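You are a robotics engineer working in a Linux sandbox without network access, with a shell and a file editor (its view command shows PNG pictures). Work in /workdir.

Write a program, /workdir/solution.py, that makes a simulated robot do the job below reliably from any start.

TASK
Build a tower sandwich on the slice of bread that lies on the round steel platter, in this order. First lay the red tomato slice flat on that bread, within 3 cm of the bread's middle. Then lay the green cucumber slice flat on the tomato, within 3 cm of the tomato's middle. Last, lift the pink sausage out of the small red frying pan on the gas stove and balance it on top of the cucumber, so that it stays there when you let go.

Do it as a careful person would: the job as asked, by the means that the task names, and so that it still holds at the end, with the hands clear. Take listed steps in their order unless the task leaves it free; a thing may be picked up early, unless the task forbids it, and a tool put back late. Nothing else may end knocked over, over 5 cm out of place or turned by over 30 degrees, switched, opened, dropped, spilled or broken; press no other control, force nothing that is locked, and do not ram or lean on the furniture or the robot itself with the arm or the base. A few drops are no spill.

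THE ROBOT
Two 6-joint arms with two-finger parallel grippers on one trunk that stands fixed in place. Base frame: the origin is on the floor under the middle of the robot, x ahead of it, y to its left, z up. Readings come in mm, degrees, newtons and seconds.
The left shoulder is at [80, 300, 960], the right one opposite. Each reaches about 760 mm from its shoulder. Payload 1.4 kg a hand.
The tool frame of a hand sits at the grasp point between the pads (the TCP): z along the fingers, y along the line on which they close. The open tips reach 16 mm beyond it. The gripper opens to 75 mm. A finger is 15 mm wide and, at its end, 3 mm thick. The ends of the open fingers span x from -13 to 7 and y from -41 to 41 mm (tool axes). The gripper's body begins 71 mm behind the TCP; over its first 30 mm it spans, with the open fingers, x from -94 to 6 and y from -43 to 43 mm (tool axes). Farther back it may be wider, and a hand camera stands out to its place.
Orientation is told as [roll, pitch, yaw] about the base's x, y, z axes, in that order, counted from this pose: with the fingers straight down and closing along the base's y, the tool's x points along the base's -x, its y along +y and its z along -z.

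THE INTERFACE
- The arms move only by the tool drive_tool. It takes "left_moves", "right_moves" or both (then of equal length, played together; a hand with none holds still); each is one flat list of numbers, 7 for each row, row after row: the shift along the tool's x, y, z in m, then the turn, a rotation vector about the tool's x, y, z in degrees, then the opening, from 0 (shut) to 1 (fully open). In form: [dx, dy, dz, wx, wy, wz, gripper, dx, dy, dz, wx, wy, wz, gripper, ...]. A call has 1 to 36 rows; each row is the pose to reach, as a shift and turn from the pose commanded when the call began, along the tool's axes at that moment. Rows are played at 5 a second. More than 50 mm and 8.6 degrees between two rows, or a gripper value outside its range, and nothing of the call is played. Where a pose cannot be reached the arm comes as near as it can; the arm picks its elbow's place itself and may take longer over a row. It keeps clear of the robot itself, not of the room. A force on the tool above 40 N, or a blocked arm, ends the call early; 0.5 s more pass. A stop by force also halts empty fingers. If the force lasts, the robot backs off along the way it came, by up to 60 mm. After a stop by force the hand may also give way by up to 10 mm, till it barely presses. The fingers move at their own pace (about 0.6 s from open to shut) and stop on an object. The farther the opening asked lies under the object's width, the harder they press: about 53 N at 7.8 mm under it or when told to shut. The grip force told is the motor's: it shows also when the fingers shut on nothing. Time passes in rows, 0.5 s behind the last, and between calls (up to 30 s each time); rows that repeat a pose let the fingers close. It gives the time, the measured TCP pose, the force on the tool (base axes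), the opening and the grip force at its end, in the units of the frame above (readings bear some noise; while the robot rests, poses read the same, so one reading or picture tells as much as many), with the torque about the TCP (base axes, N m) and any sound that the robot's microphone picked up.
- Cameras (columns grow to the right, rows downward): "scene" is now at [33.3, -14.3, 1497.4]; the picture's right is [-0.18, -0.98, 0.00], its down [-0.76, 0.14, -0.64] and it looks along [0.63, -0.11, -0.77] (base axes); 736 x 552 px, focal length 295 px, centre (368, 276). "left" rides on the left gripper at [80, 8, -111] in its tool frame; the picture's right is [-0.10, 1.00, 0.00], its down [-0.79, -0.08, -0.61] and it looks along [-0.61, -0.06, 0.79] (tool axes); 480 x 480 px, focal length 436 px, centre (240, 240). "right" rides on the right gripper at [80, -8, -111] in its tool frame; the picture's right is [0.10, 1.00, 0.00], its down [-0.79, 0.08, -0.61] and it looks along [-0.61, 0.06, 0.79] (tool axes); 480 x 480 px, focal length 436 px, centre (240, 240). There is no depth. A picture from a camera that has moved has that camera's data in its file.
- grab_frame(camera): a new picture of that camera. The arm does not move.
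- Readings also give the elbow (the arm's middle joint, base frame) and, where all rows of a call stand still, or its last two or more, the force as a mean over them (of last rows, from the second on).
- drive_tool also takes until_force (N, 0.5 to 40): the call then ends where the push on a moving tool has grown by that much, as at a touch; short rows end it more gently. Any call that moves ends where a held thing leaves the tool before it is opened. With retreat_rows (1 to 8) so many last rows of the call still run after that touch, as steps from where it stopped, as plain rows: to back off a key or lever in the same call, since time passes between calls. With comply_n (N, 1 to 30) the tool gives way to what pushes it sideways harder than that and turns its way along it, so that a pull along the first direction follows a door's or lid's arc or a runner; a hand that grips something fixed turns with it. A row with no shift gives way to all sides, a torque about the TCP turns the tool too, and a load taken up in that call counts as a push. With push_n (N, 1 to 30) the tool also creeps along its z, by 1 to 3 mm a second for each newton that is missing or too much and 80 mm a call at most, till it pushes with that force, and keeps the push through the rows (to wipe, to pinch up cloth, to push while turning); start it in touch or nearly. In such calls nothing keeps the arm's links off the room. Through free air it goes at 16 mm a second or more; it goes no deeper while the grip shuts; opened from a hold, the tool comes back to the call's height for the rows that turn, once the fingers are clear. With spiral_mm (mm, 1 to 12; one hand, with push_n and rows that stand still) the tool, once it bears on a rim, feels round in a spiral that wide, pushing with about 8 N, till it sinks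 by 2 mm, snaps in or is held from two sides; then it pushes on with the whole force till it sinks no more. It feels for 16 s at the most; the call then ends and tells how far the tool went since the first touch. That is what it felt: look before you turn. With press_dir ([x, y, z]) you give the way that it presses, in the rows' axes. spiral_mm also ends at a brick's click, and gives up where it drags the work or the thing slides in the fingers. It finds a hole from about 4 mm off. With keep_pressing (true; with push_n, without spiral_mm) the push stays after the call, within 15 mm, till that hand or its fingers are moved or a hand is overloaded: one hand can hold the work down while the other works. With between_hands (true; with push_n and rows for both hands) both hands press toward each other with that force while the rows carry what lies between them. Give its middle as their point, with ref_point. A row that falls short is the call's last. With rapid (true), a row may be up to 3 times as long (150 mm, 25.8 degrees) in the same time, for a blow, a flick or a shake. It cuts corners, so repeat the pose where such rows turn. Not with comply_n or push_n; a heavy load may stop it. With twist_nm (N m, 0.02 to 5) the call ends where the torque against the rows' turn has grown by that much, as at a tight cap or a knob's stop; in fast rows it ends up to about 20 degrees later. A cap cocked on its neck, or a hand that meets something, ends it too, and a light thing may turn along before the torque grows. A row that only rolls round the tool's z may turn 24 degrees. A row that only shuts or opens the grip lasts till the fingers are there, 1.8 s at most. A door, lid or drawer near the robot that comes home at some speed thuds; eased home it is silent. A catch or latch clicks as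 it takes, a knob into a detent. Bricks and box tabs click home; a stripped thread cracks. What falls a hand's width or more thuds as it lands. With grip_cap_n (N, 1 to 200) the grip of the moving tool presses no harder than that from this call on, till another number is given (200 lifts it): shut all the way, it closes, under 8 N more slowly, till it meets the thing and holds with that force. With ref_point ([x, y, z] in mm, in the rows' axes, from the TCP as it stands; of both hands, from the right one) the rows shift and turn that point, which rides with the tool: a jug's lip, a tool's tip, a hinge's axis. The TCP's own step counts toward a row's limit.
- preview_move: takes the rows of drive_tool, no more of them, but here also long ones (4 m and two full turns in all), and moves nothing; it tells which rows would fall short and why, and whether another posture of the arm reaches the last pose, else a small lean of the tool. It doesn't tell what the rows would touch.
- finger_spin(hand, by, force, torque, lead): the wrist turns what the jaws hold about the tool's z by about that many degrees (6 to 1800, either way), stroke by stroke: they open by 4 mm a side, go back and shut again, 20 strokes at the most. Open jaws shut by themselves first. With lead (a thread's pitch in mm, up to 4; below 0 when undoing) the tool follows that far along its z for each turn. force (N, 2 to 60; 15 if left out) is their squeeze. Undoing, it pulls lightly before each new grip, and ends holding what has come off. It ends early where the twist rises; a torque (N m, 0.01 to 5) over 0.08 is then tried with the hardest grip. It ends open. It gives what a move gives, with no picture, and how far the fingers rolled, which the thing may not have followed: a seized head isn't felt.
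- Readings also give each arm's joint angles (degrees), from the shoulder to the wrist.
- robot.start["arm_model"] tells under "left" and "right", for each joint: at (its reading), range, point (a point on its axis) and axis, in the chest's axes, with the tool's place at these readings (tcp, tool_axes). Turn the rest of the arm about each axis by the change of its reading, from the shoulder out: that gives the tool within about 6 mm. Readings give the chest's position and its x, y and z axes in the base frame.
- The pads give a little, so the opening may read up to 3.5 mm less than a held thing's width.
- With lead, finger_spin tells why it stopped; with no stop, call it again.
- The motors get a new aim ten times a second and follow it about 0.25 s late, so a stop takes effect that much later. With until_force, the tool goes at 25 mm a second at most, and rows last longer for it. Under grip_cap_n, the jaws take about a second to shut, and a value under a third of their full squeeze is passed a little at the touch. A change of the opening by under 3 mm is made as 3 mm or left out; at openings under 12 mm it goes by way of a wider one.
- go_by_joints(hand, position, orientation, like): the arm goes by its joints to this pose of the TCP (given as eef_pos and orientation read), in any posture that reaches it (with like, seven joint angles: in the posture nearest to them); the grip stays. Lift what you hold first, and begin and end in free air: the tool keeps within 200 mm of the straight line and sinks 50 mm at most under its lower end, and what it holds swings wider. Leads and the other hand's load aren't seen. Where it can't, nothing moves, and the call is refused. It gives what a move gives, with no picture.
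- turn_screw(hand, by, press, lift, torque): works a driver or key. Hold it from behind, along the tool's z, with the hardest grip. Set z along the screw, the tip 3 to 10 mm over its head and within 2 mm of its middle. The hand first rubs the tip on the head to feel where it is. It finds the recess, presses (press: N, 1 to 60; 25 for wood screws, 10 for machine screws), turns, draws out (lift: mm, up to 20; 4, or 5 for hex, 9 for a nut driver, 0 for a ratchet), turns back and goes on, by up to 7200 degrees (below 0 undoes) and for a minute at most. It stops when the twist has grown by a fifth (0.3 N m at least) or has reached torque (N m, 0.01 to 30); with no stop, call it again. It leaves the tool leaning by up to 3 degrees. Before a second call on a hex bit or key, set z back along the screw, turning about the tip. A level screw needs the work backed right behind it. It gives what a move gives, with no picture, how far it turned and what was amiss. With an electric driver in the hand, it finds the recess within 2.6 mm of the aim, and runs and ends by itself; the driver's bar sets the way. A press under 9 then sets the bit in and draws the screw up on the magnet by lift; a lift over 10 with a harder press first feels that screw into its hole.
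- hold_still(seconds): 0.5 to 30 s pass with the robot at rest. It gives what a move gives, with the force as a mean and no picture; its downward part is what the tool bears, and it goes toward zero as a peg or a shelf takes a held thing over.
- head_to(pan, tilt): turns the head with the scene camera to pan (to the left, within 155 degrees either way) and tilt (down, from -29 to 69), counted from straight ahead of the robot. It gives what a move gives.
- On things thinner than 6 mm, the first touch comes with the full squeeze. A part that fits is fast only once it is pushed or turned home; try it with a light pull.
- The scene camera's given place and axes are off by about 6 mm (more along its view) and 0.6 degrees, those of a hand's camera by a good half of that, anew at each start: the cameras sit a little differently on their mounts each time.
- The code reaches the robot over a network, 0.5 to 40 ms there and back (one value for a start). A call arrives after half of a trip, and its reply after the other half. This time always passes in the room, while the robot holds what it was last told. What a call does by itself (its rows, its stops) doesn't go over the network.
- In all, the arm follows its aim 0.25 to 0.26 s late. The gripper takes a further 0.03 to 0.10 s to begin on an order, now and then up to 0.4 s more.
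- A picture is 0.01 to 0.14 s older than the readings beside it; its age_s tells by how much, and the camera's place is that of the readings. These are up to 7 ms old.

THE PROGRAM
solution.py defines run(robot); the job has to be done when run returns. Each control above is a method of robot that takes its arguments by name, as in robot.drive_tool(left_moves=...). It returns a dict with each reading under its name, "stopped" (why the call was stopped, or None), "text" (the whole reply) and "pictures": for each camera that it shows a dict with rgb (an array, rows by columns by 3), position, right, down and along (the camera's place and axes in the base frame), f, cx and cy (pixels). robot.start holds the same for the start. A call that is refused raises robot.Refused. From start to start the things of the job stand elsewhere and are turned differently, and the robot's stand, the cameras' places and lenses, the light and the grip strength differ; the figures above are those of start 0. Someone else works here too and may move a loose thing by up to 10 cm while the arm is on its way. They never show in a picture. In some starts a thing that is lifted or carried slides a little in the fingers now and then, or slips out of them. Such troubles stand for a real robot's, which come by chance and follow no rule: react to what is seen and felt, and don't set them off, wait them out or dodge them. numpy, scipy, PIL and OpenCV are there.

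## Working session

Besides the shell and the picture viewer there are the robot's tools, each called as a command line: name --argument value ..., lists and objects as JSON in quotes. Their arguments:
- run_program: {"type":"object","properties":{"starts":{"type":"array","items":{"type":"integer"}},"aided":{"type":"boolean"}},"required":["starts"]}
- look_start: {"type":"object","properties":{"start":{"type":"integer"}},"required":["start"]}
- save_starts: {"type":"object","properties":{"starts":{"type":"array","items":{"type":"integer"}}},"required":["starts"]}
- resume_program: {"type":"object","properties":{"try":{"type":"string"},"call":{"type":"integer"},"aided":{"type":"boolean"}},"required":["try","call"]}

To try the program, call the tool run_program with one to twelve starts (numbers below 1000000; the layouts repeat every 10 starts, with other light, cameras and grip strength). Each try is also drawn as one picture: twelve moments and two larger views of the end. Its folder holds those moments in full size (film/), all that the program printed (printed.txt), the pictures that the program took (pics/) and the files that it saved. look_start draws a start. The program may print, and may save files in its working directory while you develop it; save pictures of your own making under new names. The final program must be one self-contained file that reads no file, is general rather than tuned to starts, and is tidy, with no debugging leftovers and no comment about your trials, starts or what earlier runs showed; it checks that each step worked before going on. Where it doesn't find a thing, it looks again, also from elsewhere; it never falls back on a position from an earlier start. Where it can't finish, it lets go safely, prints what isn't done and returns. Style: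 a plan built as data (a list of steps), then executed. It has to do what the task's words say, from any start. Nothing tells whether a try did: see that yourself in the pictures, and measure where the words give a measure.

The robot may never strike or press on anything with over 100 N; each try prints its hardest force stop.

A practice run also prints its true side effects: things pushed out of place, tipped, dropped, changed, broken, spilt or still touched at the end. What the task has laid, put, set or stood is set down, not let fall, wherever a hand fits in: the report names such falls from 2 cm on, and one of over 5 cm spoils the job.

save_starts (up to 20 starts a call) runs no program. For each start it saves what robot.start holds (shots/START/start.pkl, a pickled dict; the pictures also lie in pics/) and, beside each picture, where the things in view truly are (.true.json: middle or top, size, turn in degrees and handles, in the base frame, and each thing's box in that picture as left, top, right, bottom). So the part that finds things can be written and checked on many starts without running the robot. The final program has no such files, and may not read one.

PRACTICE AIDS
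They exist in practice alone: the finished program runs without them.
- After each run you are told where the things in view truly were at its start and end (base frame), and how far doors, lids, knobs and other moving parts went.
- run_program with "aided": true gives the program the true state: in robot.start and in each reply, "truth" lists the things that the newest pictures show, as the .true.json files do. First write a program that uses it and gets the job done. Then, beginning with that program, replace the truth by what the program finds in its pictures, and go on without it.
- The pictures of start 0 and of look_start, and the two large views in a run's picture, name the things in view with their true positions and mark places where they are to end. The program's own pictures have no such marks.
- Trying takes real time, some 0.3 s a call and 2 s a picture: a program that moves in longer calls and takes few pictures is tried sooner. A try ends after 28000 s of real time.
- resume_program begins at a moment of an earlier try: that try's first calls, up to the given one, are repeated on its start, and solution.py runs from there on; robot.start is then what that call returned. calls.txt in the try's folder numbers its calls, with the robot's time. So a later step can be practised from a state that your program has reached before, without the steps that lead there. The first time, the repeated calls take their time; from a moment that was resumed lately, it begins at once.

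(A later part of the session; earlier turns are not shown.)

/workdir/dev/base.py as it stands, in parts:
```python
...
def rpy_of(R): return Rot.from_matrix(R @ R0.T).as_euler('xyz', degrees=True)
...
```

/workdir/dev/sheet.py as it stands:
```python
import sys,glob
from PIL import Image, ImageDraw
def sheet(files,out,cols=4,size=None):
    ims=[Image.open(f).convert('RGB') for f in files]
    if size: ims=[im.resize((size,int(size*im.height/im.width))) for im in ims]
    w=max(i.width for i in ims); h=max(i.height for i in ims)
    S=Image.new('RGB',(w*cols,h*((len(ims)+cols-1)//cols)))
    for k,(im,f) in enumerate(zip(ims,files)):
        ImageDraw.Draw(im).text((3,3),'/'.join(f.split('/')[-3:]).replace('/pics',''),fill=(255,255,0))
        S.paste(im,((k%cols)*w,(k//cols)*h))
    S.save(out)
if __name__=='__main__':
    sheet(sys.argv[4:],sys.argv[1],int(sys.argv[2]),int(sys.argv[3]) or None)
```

run_program --starts '[0,2,4,7,8,13]' --aided true

```text
start 0: the program ran to its end; ended at 38 s after 42 calls; force stops 0; side effects: none; picture: runs/004_start0/film.png
truly, at the start (base frame, mm): slice of tomato middle [410.0, -439.0, 804.0], turned 165.0 degrees; slice of bread middle [468.0, -27.0, 824.0]; slice of cucumber middle [420.0, -220.0, 817.0], turned 180.0 degrees; chopping board middle [463.0, -88.0, 807.0], turned 180.0 degrees; steel platter middle [468.0, -25.0, 825.0], turned 180.0 degrees; right press dial middle [611.0, -115.0, 864.0], turned to 0.0 degrees (shut 0.0, open 240.0); left press dial middle [611.0, 150.0, 864.0], turned to 0.0 degrees (shut 0.0, open 240.0); drip tray middle [629.0, 46.0, 915.0], turned 180.0 degrees
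truly, at the end (base frame, mm): slice of bread middle [468.0, -27.0, 824.0]; slice of cucumber middle [420.0, -220.0, 817.0], turned 180.0 degrees; sausage middle [738.0, -348.0, 903.0]; red frying pan middle [651.0, -320.0, 920.0], turned 174.0 degrees; gas stove middle [751.0, -429.0, 844.0], turned 180.0 degrees; right press dial middle [611.0, -115.0, 864.0], turned to 0.0 degrees (shut 0.0, open 240.0); cartridge cover middle [750.0, -571.0, 883.0], turned to -0.0 degrees (shut 0.0, open 92.0); right press lid middle [820.0, -78.0, 1058.0], turned to 20.5 degrees (shut 0.0, open 42.0); chopping board middle [463.0, -88.0, 807.0], turned 180.0 degrees; drip tray middle [629.0, 46.0, 915.0], turned 180.0 degrees; steel platter middle [468.0, -25.0, 825.0], turned 180.0 degrees; slice of bread middle [719.0, 113.0, 966.0]; slice of bread middle [719.0, 113.0, 979.0]; slice of bread middle [719.0, 114.0, 991.0]; slice of bread middle [718.0, 113.0, 1004.0]; jug lid middle [452.0, -680.0, 980.0], turned 180.0 degrees
truly, parts that move: right press dial turns from 0 (shut) to 240 (open) degrees: 0 at the start, 0 to 0 on the way, 0 at the end; left press dial turns from 0 (shut) to 240 (open) degrees: 0 at the start, 0 to 0 on the way, 0 at the end; griddle dial turns from 0 (shut) to 240 (open) degrees: 0 at the start, 0 to 0 on the way, 0 at the end; stove knob turns from 0 (shut) to 150 (open) degrees: 0 at the start, 0 to 0 on the way, 0 at the end; cartridge lever slides from 0 (shut) to 30 (open) mm: 30 at the start, 30 to 30 on the way, 30 at the end; cartridge cover turns from 0 (shut) to 92 (open) degrees: -0 at the start, -0 to -0 on the way, -0 at the end; right press lid turns from 0 (shut) to 42 (open) degrees: 20.5 at the start, 20.5 to 20.5 on the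 way, 20.5 at the end; left press lid turns from 0 (shut) to 42 (open) degrees: 17.5 at the start, 17.5 to 17.5 on the way, 17.5 at the end
slice of tomato [ 410. -439.  804.] -21.66014798876638 0
right cmd [ 410. -439.  794.] [  0.    0.  -21.7] -> [411.3, -441.4, 816.7] [-0.2, -0.7, -21.7] F [1.0, 1.0, -0.2] w 75.0 t 13.4 stopped in row 6 (right hand): the force on the tool changed
slice of cucumber [ 420. -220.  817.] 12.528807709151511 0
right cmd [ 420. -220.  807.] [ 0.   0.  12.5] -> [423.2, -222.9, 830.9] [-0.4, -0.8, 12.6] F [-5.9, -1.2, -0.3] w 75.0 t 23.4 stopped in row 5 (right hand): the force on the tool changed
slice of bread [468. -27. 824.] 33.78717892368814 10
{'slice of tomato': array([ 410., -439.,  804.]), 'slice of bread': array([468., -27., 824.]), 'slice of cucumber': array([ 420., -220.,  817.]), 'sausage': array([ 738., -348.,  903.]), 'drink jug': array([ 452., -680.,  883.]), 'stove knob': array([ 604., -575.,  846.]), 'cartridge lever': array([ 605., -507.,  828.]), 'griddle dial': array([ 553., -795.,  925.]), 'chopping board': array([463., -88., 807.]), 'red frying pan': array([ 651., -320.,  920.]), 'right press dial': array([ 611., -115.,  864.]), 'gas stove': array([ 751., -429.,  844.]), 'steel platter': array([468., -25., 825.]), 'cartridge cover': array([ 750., -571.,  883.]), 'steel dish': array([ 458., -855.,  816.]), 'drip tray': array([629.,  46., 915.]), 'left press dial': array([611., 150., 864.])}

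start 2: the program ran to its end; ended at 38 s after 42 calls; force stops 0; side effects: none; picture: runs/004_start2/film.png
truly, at the start (base frame, mm): slice of tomato middle [363.0, -488.0, 804.0], turned 42.0 degrees; slice of bread middle [368.0, -27.0, 824.0]; slice of cucumber middle [320.0, -220.0, 817.0], turned 180.0 degrees; sausage middle [638.0, -348.0, 903.0]; chopping board middle [363.0, -88.0, 807.0], turned 180.0 degrees; right press dial middle [511.0, -115.0, 864.0], turned to 0.0 degrees (shut 0.0, open 240.0); left press dial middle [511.0, 150.0, 864.0], turned to 0.0 degrees (shut 0.0, open 240.0); steel platter middle [368.0, -25.0, 825.0], turned 180.0 degrees; red frying pan middle [551.0, -320.0, 920.0], turned 174.0 degrees; drip tray middle [529.0, 46.0, 915.0], turned 180.0 degrees; slice of bread middle [618.0, 113.0, 1004.0]; slice of bread middle [619.0, 114.0, 991.0]; slice of bread middle [619.0, 113.0, 979.0]; slice of bread middle [619.0, 113.0, 966.0]; cartridge lever middle [505.0, -507.0, 828.0], slid to 30.0 (shut 0.0, open 30.0); slice of bread middle [562.0, 537.0, 810.0]
truly, at the end (base frame, mm): slice of tomato middle [363.0, -488.0, 804.0], turned 42.0 degrees; slice of bread middle [368.0, -27.0, 824.0]; slice of cucumber middle [320.0, -220.0, 817.0], turned 180.0 degrees; sausage middle [638.0, -348.0, 903.0]; red frying pan middle [551.0, -320.0, 920.0], turned 174.0 degrees; gas stove middle [651.0, -429.0, 844.0], turned 180.0 degrees; right press dial middle [511.0, -115.0, 864.0], turned to 0.0 degrees (shut 0.0, open 240.0); cartridge lever middle [505.0, -507.0, 828.0], slid to 30.0 (shut 0.0, open 30.0); cartridge cover middle [650.0, -571.0, 883.0], turned to -0.0 degrees (shut 0.0,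 open 92.0); right press lid middle [720.0, -78.0, 1058.0], turned to 20.5 degrees (shut 0.0, open 42.0); chopping board middle [363.0, -88.0, 807.0], turned 180.0 degrees; drip tray middle [529.0, 46.0, 915.0], turned 180.0 degrees; left press dial middle [511.0, 150.0, 864.0], turned to 0.0 degrees (shut 0.0, open 240.0); steel platter middle [368.0, -25.0, 825.0], turned 180.0 degrees; slice of bread middle [562.0, 537.0, 810.0]; slice of bread middle [619.0, 113.0, 966.0]
truly, parts that move: right press dial turns from 0 (shut) to 240 (open) degrees: 0 at the start, 0 to 0 on the way, 0 at the end; left press dial turns from 0 (shut) to 240 (open) degrees: 0 at the start, 0 to 0 on the way, 0 at the end; cartridge lever slides from 0 (shut) to 30 (open) mm: 30 at the start, 30 to 30 on the way, 30 at the end; stove knob turns from 0 (shut) to 150 (open) degrees: 0 at the start, 0 to 0 on the way, 0 at the end; right press lid turns from 0 (shut) to 42 (open) degrees: 20.5 at the start, 20.5 to 20.5 on the way, 20.5 at the end; griddle dial turns from 0 (shut) to 240 (open) degrees: 0 at the start, 0 to 0 on the way, 0 at the end; cartridge cover turns from 0 (shut) to 92 (open) degrees: -0 at the start, -0 to -0 on the way, -0 at the end
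slice of tomato [ 363. -488.  804.] -31.818031445788648 0
right cmd [ 363. -488.  794.] [  0.    0.  -31.8] -> [362.9, -489.2, 817.3] [-0.1, -0.2, -31.7] F [-1.6, 0.9, -0.3] w 75.0 t 12.8 stopped in row 5 (right hand): the force on the tool changed
slice of cucumber [ 320. -220.  817.] 17.102728969052375 0
right cmd [ 320. -220.  807.] [ 0.   0.  17.1] -> [320.6, -220.2, 830.3] [0.1, -0.3, 17.2] F [-0.1, 0.6, 0.2] w 75.0 t 23.2 stopped in row 5 (right hand): the force on the tool changed
slice of bread [368. -27. 824.] 41.5526131481348 0
{'slice of tomato': array([ 363., -488.,  804.]), 'slice of bread': array([368., -27., 824.]), 'slice of cucumber': array([ 320., -220.,  817.]), 'sausage': array([ 638., -348.,  903.]), 'drink jug': array([ 352., -680.,  883.]), 'stove knob': array([ 504., -575.,  846.]), 'cartridge lever': array([ 505., -507.,  828.]), 'griddle dial': array([ 453., -795.,  925.]), 'left press dial': array([511., 150., 864.]), 'steel dish': array([ 358., -855.,  816.]), 'red frying pan': array([ 551., -320.,  920.]), 'gas stove': array([ 651., -429.,  844.]), 'cartridge cover': array([ 650., -571.,  883.]), 'chopping board': array([363., -88., 807.]), 'right press dial': array([ 511., -115.,  864.]), 'steel platter': array([368., -25., 825.]), 'drip tray': array([529.,  46., 915.])}

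start 4: the program ran to its end; ended at 41 s after 42 calls; force stops 0; side effects: none; picture: runs/004_start4/film.png
truly, at the start (base frame, mm): slice of tomato middle [491.0, -456.0, 804.0], turned -46.0 degrees; slice of bread middle [468.0, 23.0, 824.0]; slice of cucumber middle [420.0, -170.0, 817.0], turned 180.0 degrees; steel platter middle [468.0, 25.0, 825.0], turned 180.0 degrees; chopping board middle [463.0, -38.0, 807.0], turned 180.0 degrees; right press dial middle [611.0, -65.0, 864.0], turned to 0.0 degrees (shut 0.0, open 240.0); drip tray middle [629.0, 96.0, 915.0], turned 180.0 degrees; red frying pan middle [651.0, -270.0, 920.0], turned 174.0 degrees
truly, at the end (base frame, mm): slice of bread middle [468.0, 23.0, 824.0]; slice of cucumber middle [420.0, -170.0, 817.0], turned 180.0 degrees; sausage middle [738.0, -298.0, 903.0]; red frying pan middle [651.0, -270.0, 920.0], turned 174.0 degrees; gas stove middle [751.0, -379.0, 844.0], turned 180.0 degrees; right press dial middle [611.0, -65.0, 864.0], turned to 0.0 degrees (shut 0.0, open 240.0); cartridge cover middle [750.0, -521.0, 883.0], turned to -0.0 degrees (shut 0.0, open 92.0); right press lid middle [820.0, -28.0, 1058.0], turned to 20.5 degrees (shut 0.0, open 42.0); stove knob middle [604.0, -525.0, 846.0], turned to 0.0 degrees (shut 0.0, open 150.0); chopping board middle [463.0, -38.0, 807.0], turned 180.0 degrees; drip tray middle [629.0, 96.0, 915.0], turned 180.0 degrees; steel platter middle [468.0, 25.0, 825.0], turned 180.0 degrees; jug lid middle [452.0, -630.0, 980.0], turned 180.0 degrees; slice of bread middle [720.0, 163.0, 966.0]; slice of bread middle [719.0, 163.0, 979.0]; slice of bread middle [719.0, 164.0, 991.0]
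truly, parts that move: right press dial turns from 0 (shut) to 240 (open) degrees: 0 at the start, 0 to 0 on the way, 0 at the end; griddle dial turns from 0 (shut) to 240 (open) degrees: 0 at the start, 0 to 0 on the way, 0 at the end; cartridge lever slides from 0 (shut) to 30 (open) mm: 30 at the start, 30 to 30 on the way, 30 at the end; stove knob turns from 0 (shut) to 150 (open) degrees: 0 at the start, 0 to 0 on the way, 0 at the end; cartridge cover turns from 0 (shut) to 92 (open) degrees: -0 at the start, -0 to -0 on the way, -0 at the end; left press dial turns from 0 (shut) to 240 (open) degrees: 0 at the start, 0 to 0 on the way, 0 at the end; right press lid turns from 0 (shut) to 42 (open) degrees: 20.5 at the start, 20.5 to 20.5 on the way, 20.5 at the end; left press lid turns from 0 (shut) to 42 (open) degrees: 17.5 at the start, 17.5 to 17.5 on the way, 17.5 at the end
slice of tomato [ 491. -456.  804.] -19.89767019452315 2
right cmd [ 491. -456.  794.] [ -0.   -2.  -19.9] -> [491.0, -459.0, 826.9] [-0.2, -2.4, -20.0] F [-2.1, 0.1, -1.2] w 75.1 t 14.8 stopped in row 5 (right hand): the force on the tool changed
slice of cucumber [ 420. -170.  817.] 19.855214369321057 0
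right cmd [ 420. -170.  807.] [ 0.   0.  19.9] -> [425.1, -173.5, 831.0] [-0.4, -1.1, 19.8] F [3.0, 0.5, 1.0] w 75.1 t 25.7 stopped in row 5 (right hand): the force on the tool changed
slice of bread [468.  23. 824.] 38.36748538486154 18
{'slice of tomato': array([ 491., -456.,  804.]), 'slice of bread': array([468.,  23., 824.]), 'slice of cucumber': array([ 420., -170.,  817.]), 'sausage': array([ 738., -298.,  903.]), 'drink jug': array([ 452., -630.,  883.]), 'griddle dial': array([ 553., -745.,  925.]), 'stove knob': array([ 604., -525.,  846.]), 'steel dish': array([ 458., -805.,  816.]), 'cartridge lever': array([ 605., -457.,  828.]), 'red frying pan': array([ 651., -270.,  920.]), 'cartridge cover': array([ 750., -521.,  883.]), 'gas stove': array([ 751., -379.,  844.]), 'chopping board': array([463., -38., 807.]), 'right press dial': array([611., -65., 864.]), 'steel platter': array([468.,  25., 825.]), 'drip tray': array([629.,  96., 915.]), 'left press dial': array([611., 200., 864.])}

start 7: the program ran to its end; ended at 39 s after 42 calls; force stops 0; side effects: none; picture: runs/004_start7/film.png
truly, at the start (base frame, mm): slice of tomato middle [473.0, -439.0, 804.0], turned 19.0 degrees; slice of bread middle [418.0, 23.0, 824.0]; slice of cucumber middle [370.0, -170.0, 817.0], turned 180.0 degrees; sausage middle [688.0, -298.0, 903.0]; steel platter middle [418.0, 25.0, 825.0], turned 180.0 degrees; chopping board middle [413.0, -38.0, 807.0], turned 180.0 degrees; drip tray middle [579.0, 96.0, 915.0], turned 180.0 degrees; right press dial middle [561.0, -65.0, 864.0], turned to 0.0 degrees (shut 0.0, open 240.0); left press dial middle [561.0, 200.0, 864.0], turned to 0.0 degrees (shut 0.0, open 240.0); red frying pan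 middle [601.0, -270.0, 920.0], turned 174.0 degrees; slice of bread middle [668.0, 163.0, 1004.0]; cartridge lever middle [555.0, -457.0, 828.0], slid to 30.0 (shut 0.0, open 30.0)
truly, at the end (base frame, mm): slice of bread middle [418.0, 23.0, 824.0]; slice of cucumber middle [370.0, -170.0, 817.0], turned 180.0 degrees; sausage middle [688.0, -298.0, 903.0]; red frying pan middle [601.0, -270.0, 920.0], turned 174.0 degrees; gas stove middle [701.0, -379.0, 844.0], turned 180.0 degrees; right press dial middle [561.0, -65.0, 864.0], turned to 0.0 degrees (shut 0.0, open 240.0); cartridge cover middle [700.0, -521.0, 883.0], turned to -0.0 degrees (shut 0.0, open 92.0); right press lid middle [770.0, -28.0, 1058.0], turned to 20.5 degrees (shut 0.0, open 42.0); chopping board middle [413.0, -38.0, 807.0], turned 180.0 degrees; drip tray middle [579.0, 96.0, 915.0], turned 180.0 degrees; steel platter middle [418.0, 25.0, 825.0], turned 180.0 degrees; left press dial middle [561.0, 200.0, 864.0], turned to 0.0 degrees (shut 0.0, open 240.0); slice of bread middle [670.0, 163.0, 966.0]; slice of bread middle [669.0, 163.0, 979.0]; slice of bread middle [669.0, 164.0, 991.0]; slice of bread middle [668.0, 163.0, 1004.0]
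truly, parts that move: right press dial turns from 0 (shut) to 240 (open) degrees: 0 at the start, 0 to 0 on the way, 0 at the end; left press dial turns from 0 (shut) to 240 (open) degrees: 0 at the start, 0 to 0 on the way, 0 at the end; cartridge lever slides from 0 (shut) to 30 (open) mm: 30 at the start, 30 to 30 on the way, 30 at the end; stove knob turns from 0 (shut) to 150 (open) degrees: 0 at the start, 0 to 0 on the way, 0 at the end; griddle dial turns from 0 (shut) to 240 (open) degrees: 0 at the start, 0 to 0 on the way, 0 at the end; cartridge cover turns from 0 (shut) to 92 (open) degrees: -0 at the start, -0 to -0 on the way, -0 at the end; right press lid turns from 0 (shut) to 42 (open) degrees: 20.5 at the start, 20.5 to 20.5 on the way, 20.5 at the end; left press lid turns from 0 (shut) to 42 (open) degrees: 17.5 at the start, 17.5 to 17.5 on the way, 17.5 at the end
slice of tomato [ 473. -439.  804.] -18.60126411635921 0
right cmd [ 473. -439.  794.] [  0.    0.  -18.6] -> [473.4, -438.6, 854.0] [-0.1, -0.6, -18.3] F [3.2, -1.7, -0.9] w 75.0 t 13.6 stopped in row 2 (right hand): the force on the tool changed
slice of cucumber [ 370. -170.  817.] 22.750976342787634 0
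right cmd [ 370. -170.  807.] [ 0.   0.  22.8] -> [370.5, -170.6, 830.4] [0.2, -0.4, 23.0] F [-1.2, -0.3, -1.0] w 75.0 t 23.8 stopped in row 5 (right hand): the force on the tool changed
slice of bread [418.  23. 824.] 42.05787166087494 8
{'slice of tomato': array([ 473., -439.,  804.]), 'slice of bread': array([418.,  23., 824.]), 'slice of cucumber': array([ 370., -170.,  817.]), 'sausage': array([ 688., -298.,  903.]), 'drink jug': array([ 402., -630.,  883.]), 'stove knob': array([ 554., -525.,  846.]), 'griddle dial': array([ 503., -745.,  925.]), 'cartridge lever': array([ 555., -457.,  828.]), 'steel dish': array([ 408., -805.,  816.]), 'left press dial': array([561., 200., 864.]), 'red frying pan': array([ 601., -270.,  920.]), 'gas stove': array([ 701., -379.,  844.]), 'cartridge cover': array([ 700., -521.,  883.]), 'right press dial': array([561., -65., 864.]), 'chopping board': array([413., -38., 807.]), 'steel platter': array([418.,  25., 825.]), 'drip tray': array([579.,  96., 915.])}

start 8: the program ran to its end; ended at 35 s after 42 calls; force stops 1, the hardest at 42 N; side effects: pan was pushed out of place; picture: runs/004_start8/film.png
truly, at the start (base frame, mm): slice of tomato middle [224.0, -364.0, 804.0], turned 73.0 degrees; slice of bread middle [318.0, 23.0, 824.0]; slice of cucumber middle [270.0, -170.0, 817.0], turned 180.0 degrees; steel platter middle [318.0, 25.0, 825.0], turned 180.0 degrees; chopping board middle [313.0, -38.0, 807.0], turned 180.0 degrees; drip tray middle [479.0, 96.0, 915.0], turned 180.0 degrees; right press dial middle [461.0, -65.0, 864.0], turned to 0.0 degrees (shut 0.0, open 240.0); left press dial middle [461.0, 200.0, 864.0], turned to 0.0 degrees (shut 0.0, open 240.0); red frying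 pan middle [501.0, -270.0, 920.0], turned 174.0 degrees; cartridge lever middle [455.0, -457.0, 828.0], slid to 30.0 (shut 0.0, open 30.0); gas stove middle [601.0, -379.0, 844.0], turned 180.0 degrees; right press lid middle [670.0, -28.0, 1058.0], turned to 20.5 degrees (shut 0.0, open 42.0); stove knob middle [454.0, -525.0, 846.0], turned to 0.0 degrees (shut 0.0, open 150.0); left press lid middle [667.0, 216.0, 1051.0], turned to 17.5 degrees (shut 0.0, open 42.0)
truly, at the end (base frame, mm): slice of tomato middle [224.0, -364.0, 804.0], turned 73.0 degrees; slice of bread middle [318.0, 24.0, 824.0]; slice of cucumber middle [268.0, -166.0, 816.0], turned -178.0 degrees; sausage middle [451.0, -321.0, 889.0]; cartridge lever middle [455.0, -457.0, 828.0], slid to 30.0 (shut 0.0, open 30.0); stove knob middle [454.0, -525.0, 846.0], turned to 0.0 degrees (shut 0.0, open 150.0); red frying pan middle [474.0, -244.0, 895.0], turned 114.0 degrees; drink jug middle [302.0, -630.0, 883.0], turned 180.0 degrees; gas stove middle [601.0, -379.0, 844.0], turned 180.0 degrees; cartridge cover middle [600.0, -521.0, 883.0], turned to -0.0 degrees (shut 0.0, open 92.0); griddle dial middle [403.0, -745.0, 925.0], turned to 0.0 degrees (shut 0.0, open 240.0); left press dial middle [461.0, 200.0, 864.0], turned to 0.0 degrees (shut 0.0, open 240.0); milk pan middle [435.0, -710.0, 1077.0], turned -176.0 degrees; right press dial middle [461.0, -65.0, 864.0], turned to 0.0 degrees (shut 0.0, open 240.0); slice of bread middle [512.0, 587.0, 810.0]; chopping board middle [313.0, -38.0, 807.0], turned 180.0 degrees
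truly, parts that move: right press dial turns from 0 (shut) to 240 (open) degrees: 0 at the start, 0 to 0 on the way, 0 at the end; left press dial turns from 0 (shut) to 240 (open) degrees: 0 at the start, 0 to 0 on the way, 0 at the end; cartridge lever slides from 0 (shut) to 30 (open) mm: 30 at the start, 30 to 30 on the way, 30 at the end; right press lid turns from 0 (shut) to 42 (open) degrees: 20.5 at the start, 20.5 to 20.5 on the way, 20.5 at the end; stove knob turns from 0 (shut) to 150 (open) degrees: 0 at the start, 0 to 0 on the way, 0 at the end; left press lid turns from 0 (shut) to 42 (open) degrees: 17.5 at the start, 17.5 to 17.5 on the way, 17.5 at the end; cartridge cover turns from 0 (shut) to 92 (open) degrees: -0 at the start, -0 to -0 on the way, -0 at the end; griddle dial turns from 0 (shut) to 240 (open) degrees: 0 at the start, 0 to 0 on the way, 0 at the end
slice of tomato [ 224. -364.  804.] -21.317912275461552 0
right cmd [ 224. -364.  794.] [  0.    0.  -21.3] -> [225.0, -317.5, 855.3] [0.3, -0.3, -21.3] F [-0.2, -0.4, 2.3] w 75.1 t 13.0 
slice of cucumber [ 270. -170.  817.] 31.7594800848128 0
right cmd [ 268. -166.  806.] [ 0.   0.  31.8] -> [273.7, -180.2, 831.3] [3.7, 15.6, 29.2] F [-0.5, 0.7, 0.1] w 75.1 t 20.9 stopped in row 1 (right hand): the force on the tool changed
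slice of bread [318.  23. 824.] 51.383482844217355 0
{'slice of tomato': array([ 224., -364.,  804.]), 'slice of bread': array([318.,  24., 824.]), 'slice of cucumber': array([ 268., -166.,  816.]), 'sausage': array([ 451., -321.,  889.]), 'drink jug': array([ 302., -630.,  883.]), 'stove knob': array([ 454., -525.,  846.]), 'cartridge lever': array([ 455., -457.,  828.]), 'left press dial': array([461., 200., 864.]), 'steel dish': array([ 308., -805.,  816.]), 'drip tray': array([479.,  96., 915.]), 'cartridge cover': array([ 600., -521.,  883.]), 'chopping board': array([313., -38., 807.]), 'red frying pan': array([ 474., -244.,  895.]), 'steel platter': array([318.,  25., 825.]), 'right press dial': array([461., -65., 864.]), 'gas stove': array([ 601., -379.,  844.]), 'griddle dial': array([ 403., -745.,  925.])}

start 13: the program ran to its end; ended at 39 s after 42 calls; force stops 0; side effects: none; picture: runs/004_start13/film.png
truly, at the start (base frame, mm): slice of tomato middle [360.0, -377.0, 804.0], turned 162.0 degrees; slice of bread middle [368.0, -27.0, 824.0]; slice of cucumber middle [320.0, -220.0, 817.0], turned 180.0 degrees; sausage middle [638.0, -348.0, 903.0]; steel platter middle [368.0, -25.0, 825.0], turned 180.0 degrees; chopping board middle [363.0, -88.0, 807.0], turned 180.0 degrees; drip tray middle [529.0, 46.0, 915.0], turned 180.0 degrees; right press dial middle [511.0, -115.0, 864.0], turned to 0.0 degrees (shut 0.0, open 240.0); left press dial middle [511.0, 150.0, 864.0], turned to 0.0 degrees (shut 0.0, open 240.0); red frying pan middle [551.0, -320.0, 920.0], turned 174.0 degrees; cartridge lever middle [505.0, -507.0, 828.0], slid to 30.0 (shut 0.0, open 30.0); gas stove middle [651.0, -429.0, 844.0],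 turned 180.0 degrees; stove knob middle [504.0, -575.0, 846.0], turned to 0.0 degrees (shut 0.0, open 150.0); right press lid middle [720.0, -78.0, 1058.0], turned to 20.5 degrees (shut 0.0, open 42.0)
truly, at the end (base frame, mm): slice of tomato middle [360.0, -377.0, 804.0], turned 162.0 degrees; slice of bread middle [368.0, -27.0, 824.0]; slice of cucumber middle [320.0, -220.0, 817.0], turned 180.0 degrees; sausage middle [641.0, -342.0, 903.0]; red frying pan middle [554.0, -315.0, 920.0], turned 175.0 degrees; gas stove middle [651.0, -429.0, 844.0], turned 180.0 degrees; right press dial middle [511.0, -115.0, 864.0], turned to 0.0 degrees (shut 0.0, open 240.0); cartridge lever middle [505.0, -507.0, 828.0], slid to 30.0 (shut 0.0, open 30.0); cartridge cover middle [650.0, -571.0, 883.0], turned to -0.0 degrees (shut 0.0, open 92.0); right press lid middle [720.0, -78.0, 1058.0], turned to 20.5 degrees (shut 0.0, open 42.0); chopping board middle [363.0, -88.0, 807.0], turned 180.0 degrees; drip tray middle [529.0, 46.0, 915.0], turned 180.0 degrees; left press dial middle [511.0, 150.0, 864.0], turned to 0.0 degrees (shut 0.0, open 240.0); steel platter middle [368.0, -25.0, 825.0], turned 180.0 degrees; slice of bread middle [562.0, 537.0, 810.0]; slice of bread middle [619.0, 113.0, 966.0]
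truly, parts that move: right press dial turns from 0 (shut) to 240 (open) degrees: 0 at the start, 0 to 0 on the way, 0 at the end; left press dial turns from 0 (shut) to 240 (open) degrees: 0 at the start, 0 to 0 on the way, 0 at the end; cartridge lever slides from 0 (shut) to 30 (open) mm: 30 at the start, 30 to 30 on the way, 30 at the end; stove knob turns from 0 (shut) to 150 (open) degrees: 0 at the start, 0 to 0 on the way, 0 at the end; right press lid turns from 0 (shut) to 42 (open) degrees: 20.5 at the start, 20.5 to 20.5 on the way, 20.5 at the end; griddle dial turns from 0 (shut) to 240 (open) degrees: 0 at the start, 0 to 0 on the way, 0 at the end; cartridge cover turns from 0 (shut) to 92 (open) degrees: -0 at the start, -0 to -0 on the way, -0 at the end
slice of tomato [ 360. -377.  804.] -14.39517865967305 0
right cmd [ 360. -377.  794.] [  0.    0.  -14.4] -> [361.3, -378.5, 816.1] [0.1, -0.2, -14.4] F [0.6, 0.9, -0.8] w 75.0 t 14.5 stopped in row 5 (right hand): the force on the tool changed
slice of cucumber [ 320. -220.  817.] 17.102728969052375 0
right cmd [ 320. -220.  807.] [ 0.   0.  17.1] -> [321.4, -220.1, 830.3] [0.3, -0.5, 16.8] F [2.6, 1.0, 1.4] w 75.0 t 24.5 stopped in row 5 (right hand): the force on the tool changed
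slice of bread [368. -27. 824.] 41.5526131481348 0
{'slice of tomato': array([ 360., -377.,  804.]), 'slice of bread': array([368., -27., 824.]), 'slice of cucumber': array([ 320., -220.,  817.]), 'sausage': array([ 641., -342.,  903.]), 'drink jug': array([ 352., -680.,  883.]), 'stove knob': array([ 504., -575.,  846.]), 'cartridge lever': array([ 505., -507.,  828.]), 'griddle dial': array([ 453., -795.,  925.]), 'left press dial': array([511., 150., 864.]), 'steel dish': array([ 358., -855.,  816.]), 'red frying pan': array([ 554., -315.,  920.]), 'chopping board': array([363., -88., 807.]), 'right press dial': array([ 511., -115.,  864.]), 'steel platter': array([368., -25., 825.]), 'gas stove': array([ 651., -429.,  844.]), 'cartridge cover': array([ 650., -571.,  883.]), 'drip tray': array([529.,  46., 915.])}
```

```bash
cd /workdir/dev; cat > show.py <<'EOF'
from base import *
import sys
log=pickle.load(open(sys.argv[1],'rb'))
lo,hi=int(sys.argv[2]),int(sys.argv[3])
for i,r in enumerate(log):
    if lo<=i<=hi:
        pan=[t['centre'] for t in r.get('truth',[]) if t['name']=='red frying pan']
        if 'cmd' in r: print(i,r['cmd'][0].round(),rpy_of(r['cmd'][1]).round(),r['right_eef_pos'],r['right_orientation'],r['right_ft_force'],(r['stopped'] or '')[:150], [l for l in r['text'].split('\n') if not l.startswith(('left_','right_','chest','head','t:','right joints','left joints','stopped'))])
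        elif pan: print(i,'pan',pan)
EOF
python3 show.py ../runs/004_start8/log.pkl 4 26; echo; python3 show.py ../runs/004_start13/log.pkl 4 16; echo;  python3 show.py ../runs/004_start7/log.pkl 11 14
```

```text
5 [ 149. -335.  964.] [  0.   0. -21.] [151.7, -336.3, 965.5] [0.1, -0.1, -21.1] [1.6, -0.9, 1.4]  []
7 [ 188. -318.  904.] [  0.   0. -21.] [167.8, -327.7, 940.0] [0.2, -0.5, -21.2] [-1.0, -1.1, 2.8]  ["right hand out of reach, approached as far as the arm can: row 1 (row 1: the arm would meet the robot's body; short by 5.0 mm and 0.0 degrees)"]
8 pan [[501.0, -270.0, 920.0]]
9 [ 167. -374.  904.] [  0.   0. -21.] [167.7, -327.7, 940.0] [0.2, -0.5, -21.2] [-1.4, -1.1, 1.7]  ["right hand out of reach, approached as far as the arm can: row 1 (row 1: the arm would meet the robot's body; short by 30.0 mm and 0.0 degrees)"]
10 pan [[501.0, -270.0, 920.0]]
11 [ 224. -364.  854.] [  0.   0. -21.] [223.0, -317.2, 888.6] [0.3, -0.2, -21.2] [-2.9, -0.2, -0.4]  []
12 pan [[501.0, -270.0, 920.0]]
13 [ 224. -364.  855.] [  0.   0. -21.] [225.0, -317.5, 855.3] [0.3, -0.3, -21.3] [-0.2, -0.4, 2.3]  ["right hand out of reach, approached as far as the arm can: row 4 (row 4: the arm would meet the robot's body; short by 5.0 mm and 0.0 degrees)"]
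14 pan [[501.0, -270.0, 920.0]]
15 [ 149. -335.  974.] [  0.   0. -21.] [224.9, -317.6, 855.3] [0.3, -0.3, -21.3] [0.0, -1.2, 1.7]  ["right hand out of reach, approached as far as the arm can: row 1 (row 1: the arm would meet the robot's body; short by 36.0 mm and 0.0 degrees)"]
16 [ 202. -212.  977.] [ 0.  0. 32.] [275.3, -195.2, 855.7] [0.1, -0.1, 31.3] [-2.8, -1.2, -0.3]  []
17 pan [[513.0, -240.0, 920.0]]
18 [ 212. -171.  917.] [ 0.  0. 32.] [278.1, -173.1, 830.7] [-1.3, 3.9, 33.1] [0.4, -8.3, 25.6]  []
19 pan [[515.0, -237.0, 920.0]]
20 [ 243. -217.  916.] [ 0.  0. 32.] [284.7, -181.7, 829.7] [6.1, 4.5, 31.1] [-7.8, 8.3, 24.2]  []
21 pan [[515.0, -237.0, 920.0]]
22 [ 271. -165.  866.] [ 0.  0. 32.] [266.2, -184.3, 835.2] [3.7, 18.0, 29.1] [-0.9, -0.4, 1.8] stopped in row 3 (right hand): the force on the tool passed its limit at 42 N (the readings are from after the stop); the commanded pose is now the me ['stops so far: 1, the hardest at 42 N']
23 pan [[509.0, -237.0, 918.0]]
24 [ 268. -166.  831.] [ 0.  0. 32.] [273.7, -180.2, 831.3] [3.7, 15.6, 29.2] [-0.5, 0.7, 0.1] stopped in row 1 (right hand): the force on the tool changed by as much as was asked; the commanded pose now lies on the row's line, as far along as t ['stops so far: 1, the hardest at 42 N']
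25 pan [[509.0, -237.0, 918.0]]
26 [ 200. -208.  986.] [ 0.  0. 32.] [251.3, -201.1, 979.4] [3.8, 15.3, 29.1] [0.1, 1.4, -2.2]  ['right hand out of reach, approached as far as the arm can: row 5 (row 5: joint 4 at its end (1 is at the shoulder); short by 15.0 mm and 0.0 degrees)', 'stops so far: 1, the hardest at 42 N']

4 pan [[551.0, -320.0, 920.0]]
5 [ 283. -357.  964.] [  0.   0. -14.] [284.5, -358.4, 966.2] [0.0, -0.5, -14.4] [1.0, -1.8, 2.4]  []
6 pan [[551.0, -320.0, 920.0]]
7 [ 319. -336.  904.] [  0.   0. -14.] [317.2, -336.4, 907.2] [0.1, -0.2, -14.3] [-1.8, -0.1, 1.6]  []
8 pan [[552.0, -319.0, 919.0]]
9 [ 304. -394.  904.] [  0.   0. -14.] [304.9, -392.5, 906.2] [0.0, -0.6, -14.6] [2.0, 0.7, 1.2]  []
10 pan [[555.0, -324.0, 920.0]]
11 [ 360. -377.  854.] [  0.   0. -14.] [357.4, -377.4, 856.2] [0.1, -0.1, -14.4] [-3.4, 0.2, -0.5]  []
12 pan [[556.0, -322.0, 920.0]]
13 [ 360. -377.  816.] [  0.   0. -14.] [361.3, -378.5, 816.1] [0.1, -0.2, -14.4] [0.6, 0.9, -0.8] stopped in row 5 (right hand): the force on the tool changed by as much as was asked; the commanded pose now lies on the row's line, as far along as t []
14 pan [[556.0, -322.0, 920.0]]
15 [ 283. -357.  974.] [  0.   0. -14.] [279.4, -357.9, 972.2] [0.0, 0.5, -14.4] [0.5, -0.2, -3.2]  []
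16 [ 244. -244.  977.] [ 0.  0. 17.] [246.0, -240.7, 977.2] [0.2, 0.0, 17.0] [2.7, 1.7, 0.8]  []

11 [ 473. -439.  854.] [  0.   0. -19.] [472.6, -438.3, 859.9] [-0.1, -0.7, -18.4] [-5.5, 2.7, -0.4]  []
12 pan [[601.0, -270.0, 920.0]]
13 [ 473. -439.  854.] [  0.   0. -19.] [473.4, -438.6, 854.0] [-0.1, -0.6, -18.3] [3.2, -1.7, -0.9] stopped in row 2 (right hand): the force on the tool changed by as much as was asked; the commanded pose now lies on the row's line, as far along as t []
14 pan [[601.0, -270.0, 920.0]]
```

View /workdir/runs/004_start8/film.png

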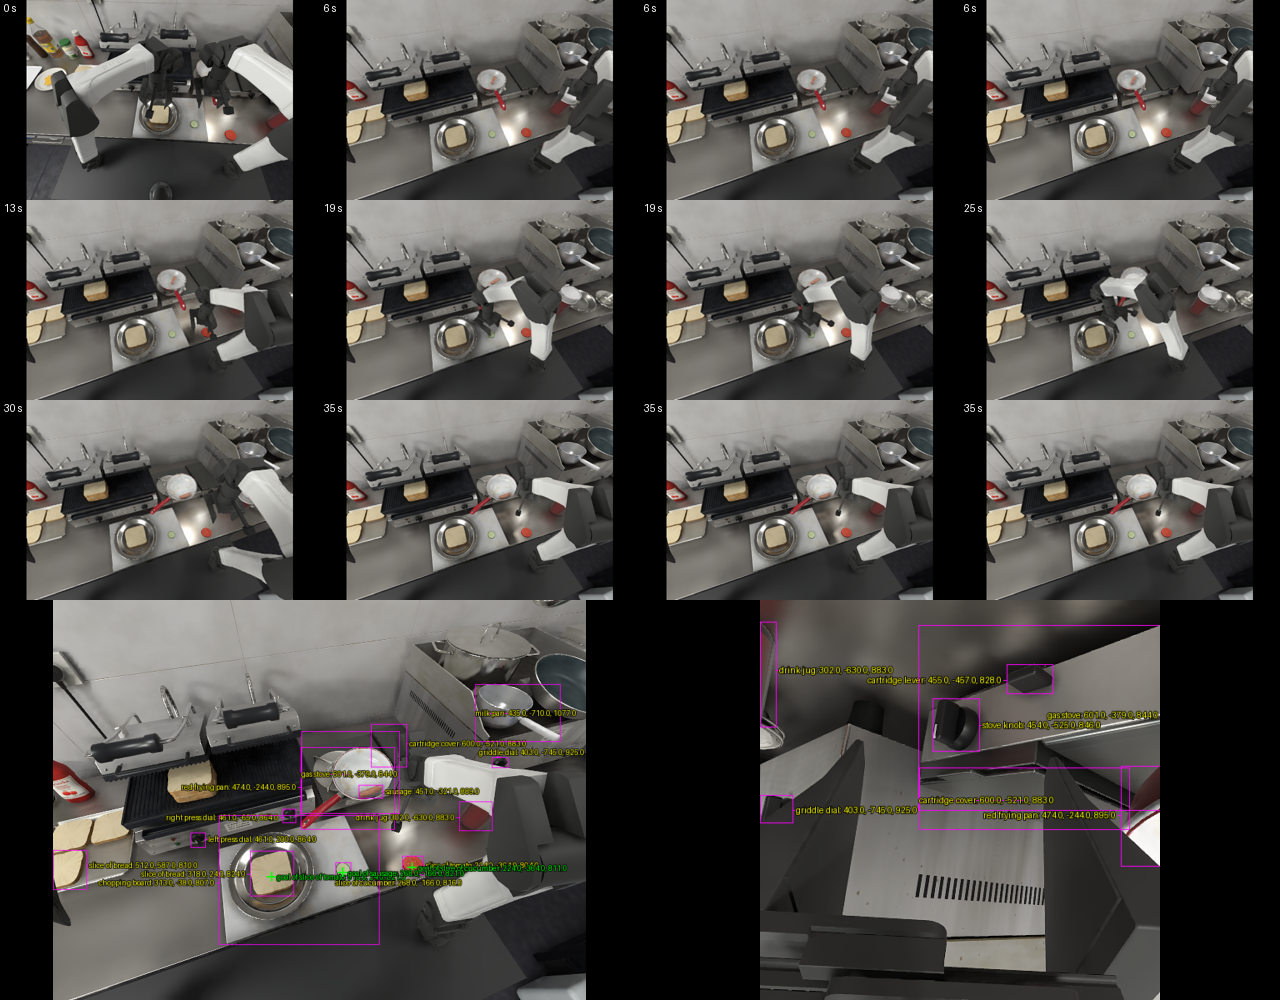

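```bash
cd /workdir; f=""; for s in 0 2 4 7 13; do l=($(ls runs/004_start$s/pics/*right.png)); for k in 1 4 6 9 11 13 14 15 17; do f="$f ${l[$k]}"; done; done; python3 dev/sheet.py view/a.png 9 220 $f
```

```text
(no output)
```

View /workdir/view/a.png

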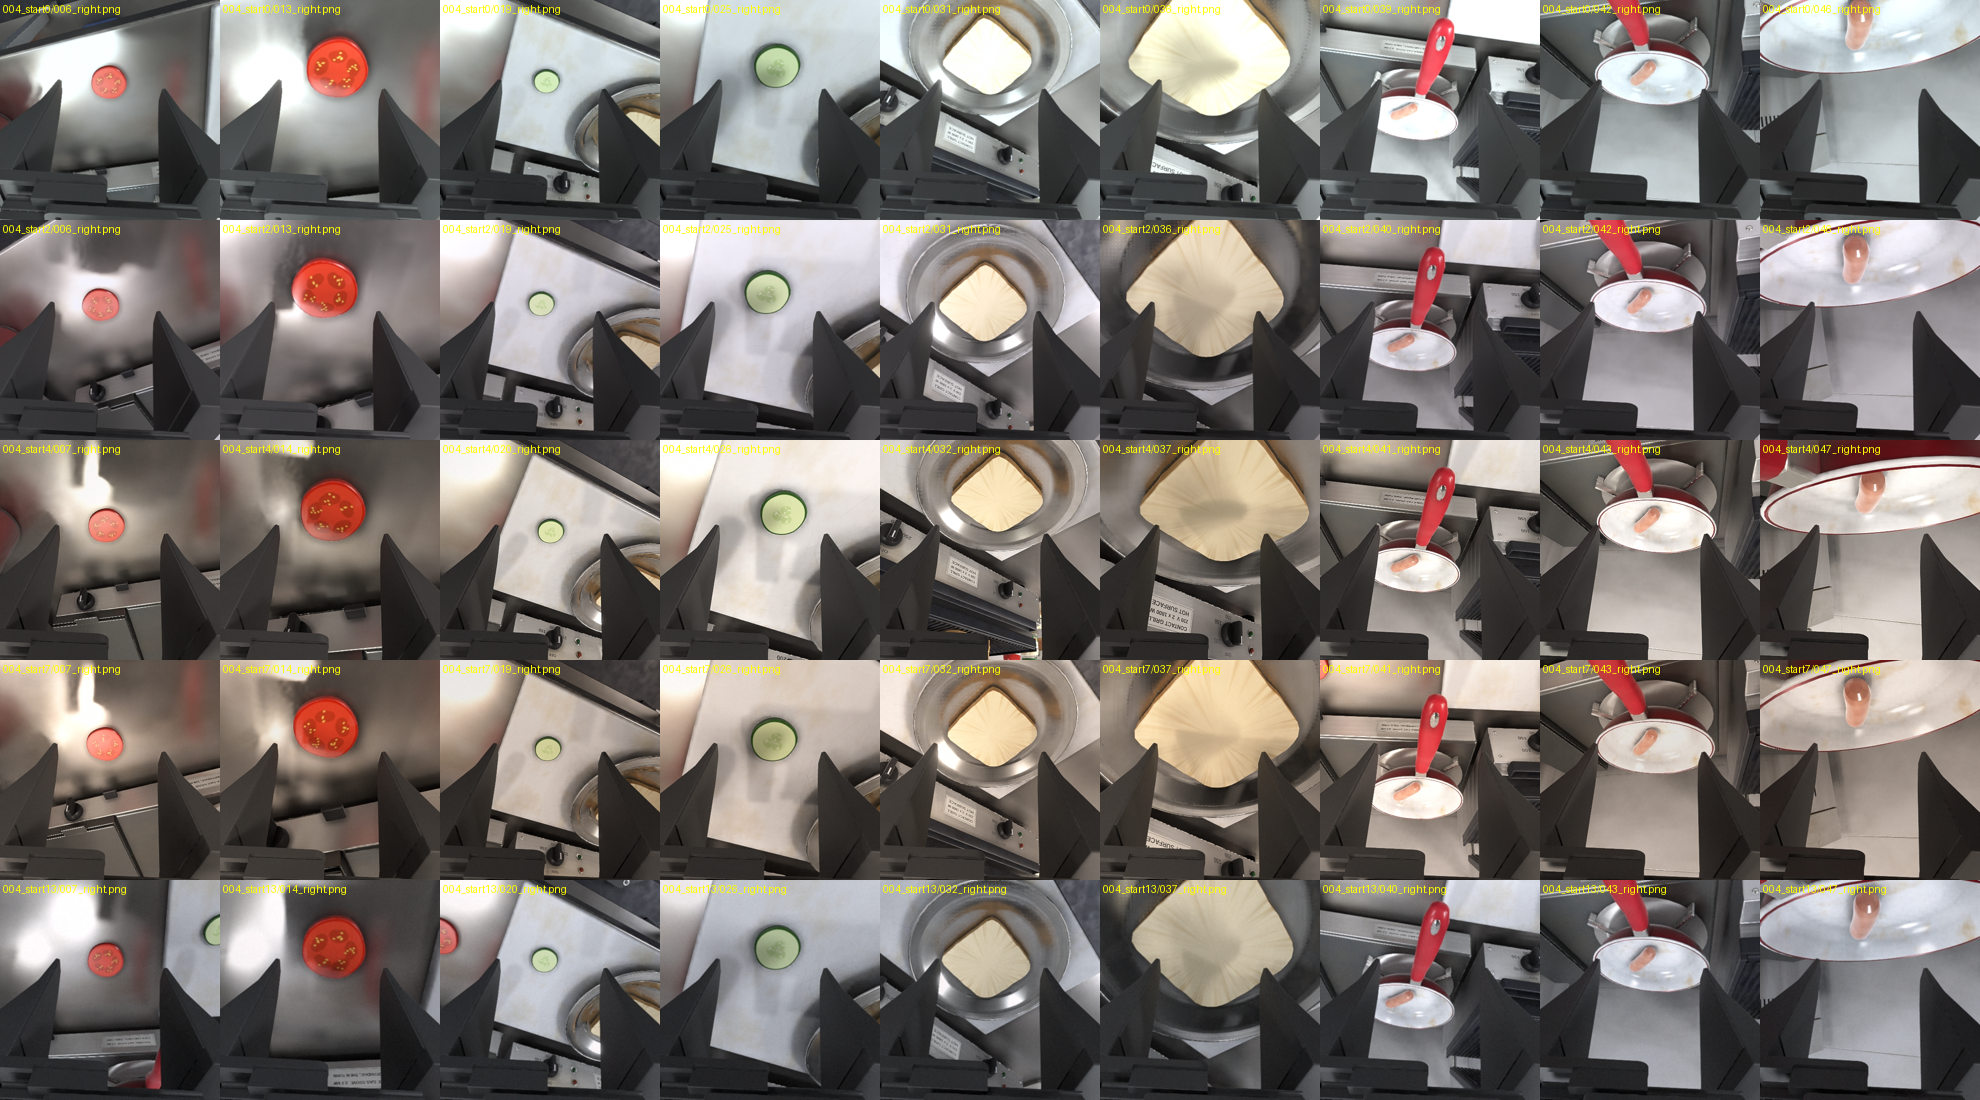

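```bash
cd /workdir/dev; cat > col.py <<'EOF'
from base import *
import cv2,glob,json
def proj(p,X):
    d=np.asarray(X,float)-p['position']; z=d@p['along']
    return np.array([p['cx']+p['f']*(d@p['right'])/z,p['cy']+p['f']*(d@p['down'])/z]).T
def balance(rgb):
    f=rgb.astype(np.float32); s=f[::3,::3].reshape(-1,3); s=s[(s.min(1)>60)&(s.max(1)<245)]
    ratio=s/s.mean(1,keepdims=True); cast=np.ones(3)
    for tol in (0.16,0.08,0.05):
        m=np.abs(ratio-cast).max(1)<tol
        if m.sum()>50: cast=np.median(ratio[m],0)
    return cast
def hsv(rgb,sig=0.7):
    cast=balance(rgb); f=cv2.GaussianBlur(rgb.astype(np.float32),(0,0),sig)/cast.astype(np.float32)/255
    h=cv2.cvtColor(f,cv2.COLOR_RGB2HSV); h[...,0]=(h[...,0]+180)%360-180
    return h,cast
if __name__=='__main__':
  for s in range(20):
    st=pickle.load(open(f'../shots/{s}/start.pkl','rb')); p=st['pictures']['scene']; h,cast=hsv(p['rgb'])
    out=[]
    for t in json.load(open(f'../shots/{s}/pics/000_scene.true.json'))['things']:
        if 'box' in t and t['name'] in('slice of tomato','slice of cucumber','sausage','slice of bread') and 802<t['centre'][2]<950 and t['centre'][1]<100:
            b=t['box']; u,v=(b[0]+b[2])//2,(b[1]+b[3])//2
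            m=np.median(h[v-1:v+2,u-1:u+2].reshape(-1,3),0)
            if m[1]>0.1: out.append(f"{t['name'].split()[-1][:3]} {m[0]:.0f} {m[1]:.2f} {m[2]:.2f}")
    print(s,cast.round(2),' | '.join(out))
EOF
python3 col.py; python3 show.py ../runs/004_start4/log.pkl 33 50;  python3 show.py ../runs/004_start0/log.pkl 33 50
```

```text
0 [0.98 1.02 1.  ] bre 43 0.20 0.90 | cuc 53 0.12 0.99
1 [1.   0.99 1.01] tom 8 0.74 0.69 | bre 42 0.22 0.63 | cuc 80 0.21 0.80 | sau 17 0.34 0.64
2 [1.02 0.99 1.  ] tom 8 0.71 0.92 | bre 42 0.21 0.80 | cuc 79 0.22 0.91 | sau 16 0.35 0.80
3 [0.98 1.   1.02] tom 7 0.44 0.96 | bre 43 0.21 0.78 | cuc 77 0.20 0.90 | sau 16 0.36 0.78
4 [1.03 1.   0.97] tom 8 0.68 0.76 | bre 47 0.16 0.75 | cuc 68 0.18 0.15
5 [1.04 1.   0.96] tom 7 0.57 0.91 | bre 35 0.18 0.25 | cuc 78 0.22 0.79 | sau 17 0.36 0.80
6 [1.   0.99 1.01] tom 8 0.73 0.87 | cuc 77 0.22 0.78
7 [0.99 1.   1.01] tom 7 0.65 0.92 | cuc 80 0.21 0.85
8 [1.01 1.01 0.99] tom 7 0.71 0.80 | bre 42 0.20 0.79 | cuc 78 0.21 0.73
9 [1.07 0.99 0.94] tom 6 0.24 0.91 | bre 45 0.20 0.87 | cuc 81 0.23 0.68 | sau 18 0.34 0.67
10 [1.02 1.   0.99] bre 43 0.20 0.81 | cuc 79 0.16 0.79
11 [1. 1. 1.] bre 44 0.20 0.71 | cuc 77 0.19 0.93 | sau 17 0.36 0.80
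12 [0.99 0.99 1.02] tom 7 0.71 0.86 | bre 43 0.21 0.75 | cuc 80 0.19 0.84 | sau 16 0.32 0.73
13 [0.96 1.   1.04] tom 7 0.34 0.92 | bre 43 0.20 0.80 | cuc 80 0.19 0.76 | sau 16 0.36 0.73
14 [1.01 1.   0.99] tom 8 0.69 0.60 | cuc 80 0.24 0.58 | sau 16 0.37 0.54
15 [1.03 0.99 0.98] tom 9 0.58 0.76 | bre 42 0.21 0.78 | cuc 78 0.20 0.76 | sau 16 0.33 0.65
16 [0.99 1.   1.01] tom 7 0.61 0.75 | bre 37 0.16 0.22 | cuc 79 0.23 0.60 | sau 17 0.37 0.66
17 [0.98 0.99 1.03] tom 6 0.68 0.92 | bre 45 0.18 0.38 | cuc 79 0.20 0.80 | sau 17 0.35 0.87
18 [1.02 1.   0.98] tom 8 0.64 0.97 | bre 53 0.16 0.98 | cuc 79 0.25 0.79 | sau 18 0.36 0.85
19 [1.   0.99 1.  ] tom 3 0.36 0.95 | bre 42 0.20 0.82 | cuc 80 0.19 0.96 | sau 16 0.34 0.82
33 [405. -27. 994.] [  0. -18.  38.] [407.5, -26.9, 989.2] [-0.6, -18.1, 38.4] [7.5, 5.7, 3.1]  []
34 [ 478. -258. 1033.] [  0. -20.   0.] [477.5, -260.4, 1035.4] [-0.3, -21.0, 0.0] [-4.8, -0.8, -2.0]  []
35 pan [[651.0, -270.0, 920.0]]
36 [ 568. -228. 1023.] [  0. -32. -20.] [568.5, -231.8, 1027.0] [0.4, -33.0, -20.1] [-7.0, -1.4, -3.9]  []
37 pan [[651.0, -270.0, 920.0]]
38 [ 668. -248.  993.] [ 17. -45. -50.] [667.1, -247.0, 998.9] [17.8, -45.5, -50.2] [-7.3, -1.9, -0.8]  []
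39 pan [[651.0, -270.0, 920.0]]
40 [ 703. -273.  968.] [ 18. -49. -52.] [702.3, -273.5, 974.4] [19.6, -49.1, -52.8] [-10.1, -1.1, -2.6]  []
41 pan [[651.0, -270.0, 920.0]]
42 pan [[651.0, -270.0, 920.0]]
33 [402. -71. 994.] [  0. -10.  34.] [403.4, -71.5, 987.9] [-0.5, -10.2, 33.8] [3.5, 2.4, 0.1]  []
34 [ 478. -308. 1033.] [  0. -20.   0.] [476.6, -310.0, 1034.2] [-0.7, -21.0, -0.2] [-5.2, -0.2, -2.8]  []
35 pan [[651.0, -320.0, 920.0]]
36 [ 568. -278. 1023.] [  0. -32. -20.] [563.3, -279.9, 1026.5] [-0.5, -32.2, -19.5] [-6.7, -1.6, -3.2]  []
37 pan [[651.0, -320.0, 920.0]]
38 [ 668. -298.  993.] [ 17. -45. -50.] [665.0, -296.5, 1000.8] [17.5, -45.3, -49.9] [-6.4, -0.2, -1.9]  []
39 pan [[651.0, -320.0, 920.0]]
40 [ 703. -323.  968.] [ 18. -49. -52.] [703.3, -321.6, 972.4] [19.1, -49.0, -52.3] [-1.0, 1.0, 0.0]  []
41 pan [[651.0, -320.0, 920.0]]
42 pan [[651.0, -320.0, 920.0]]
```

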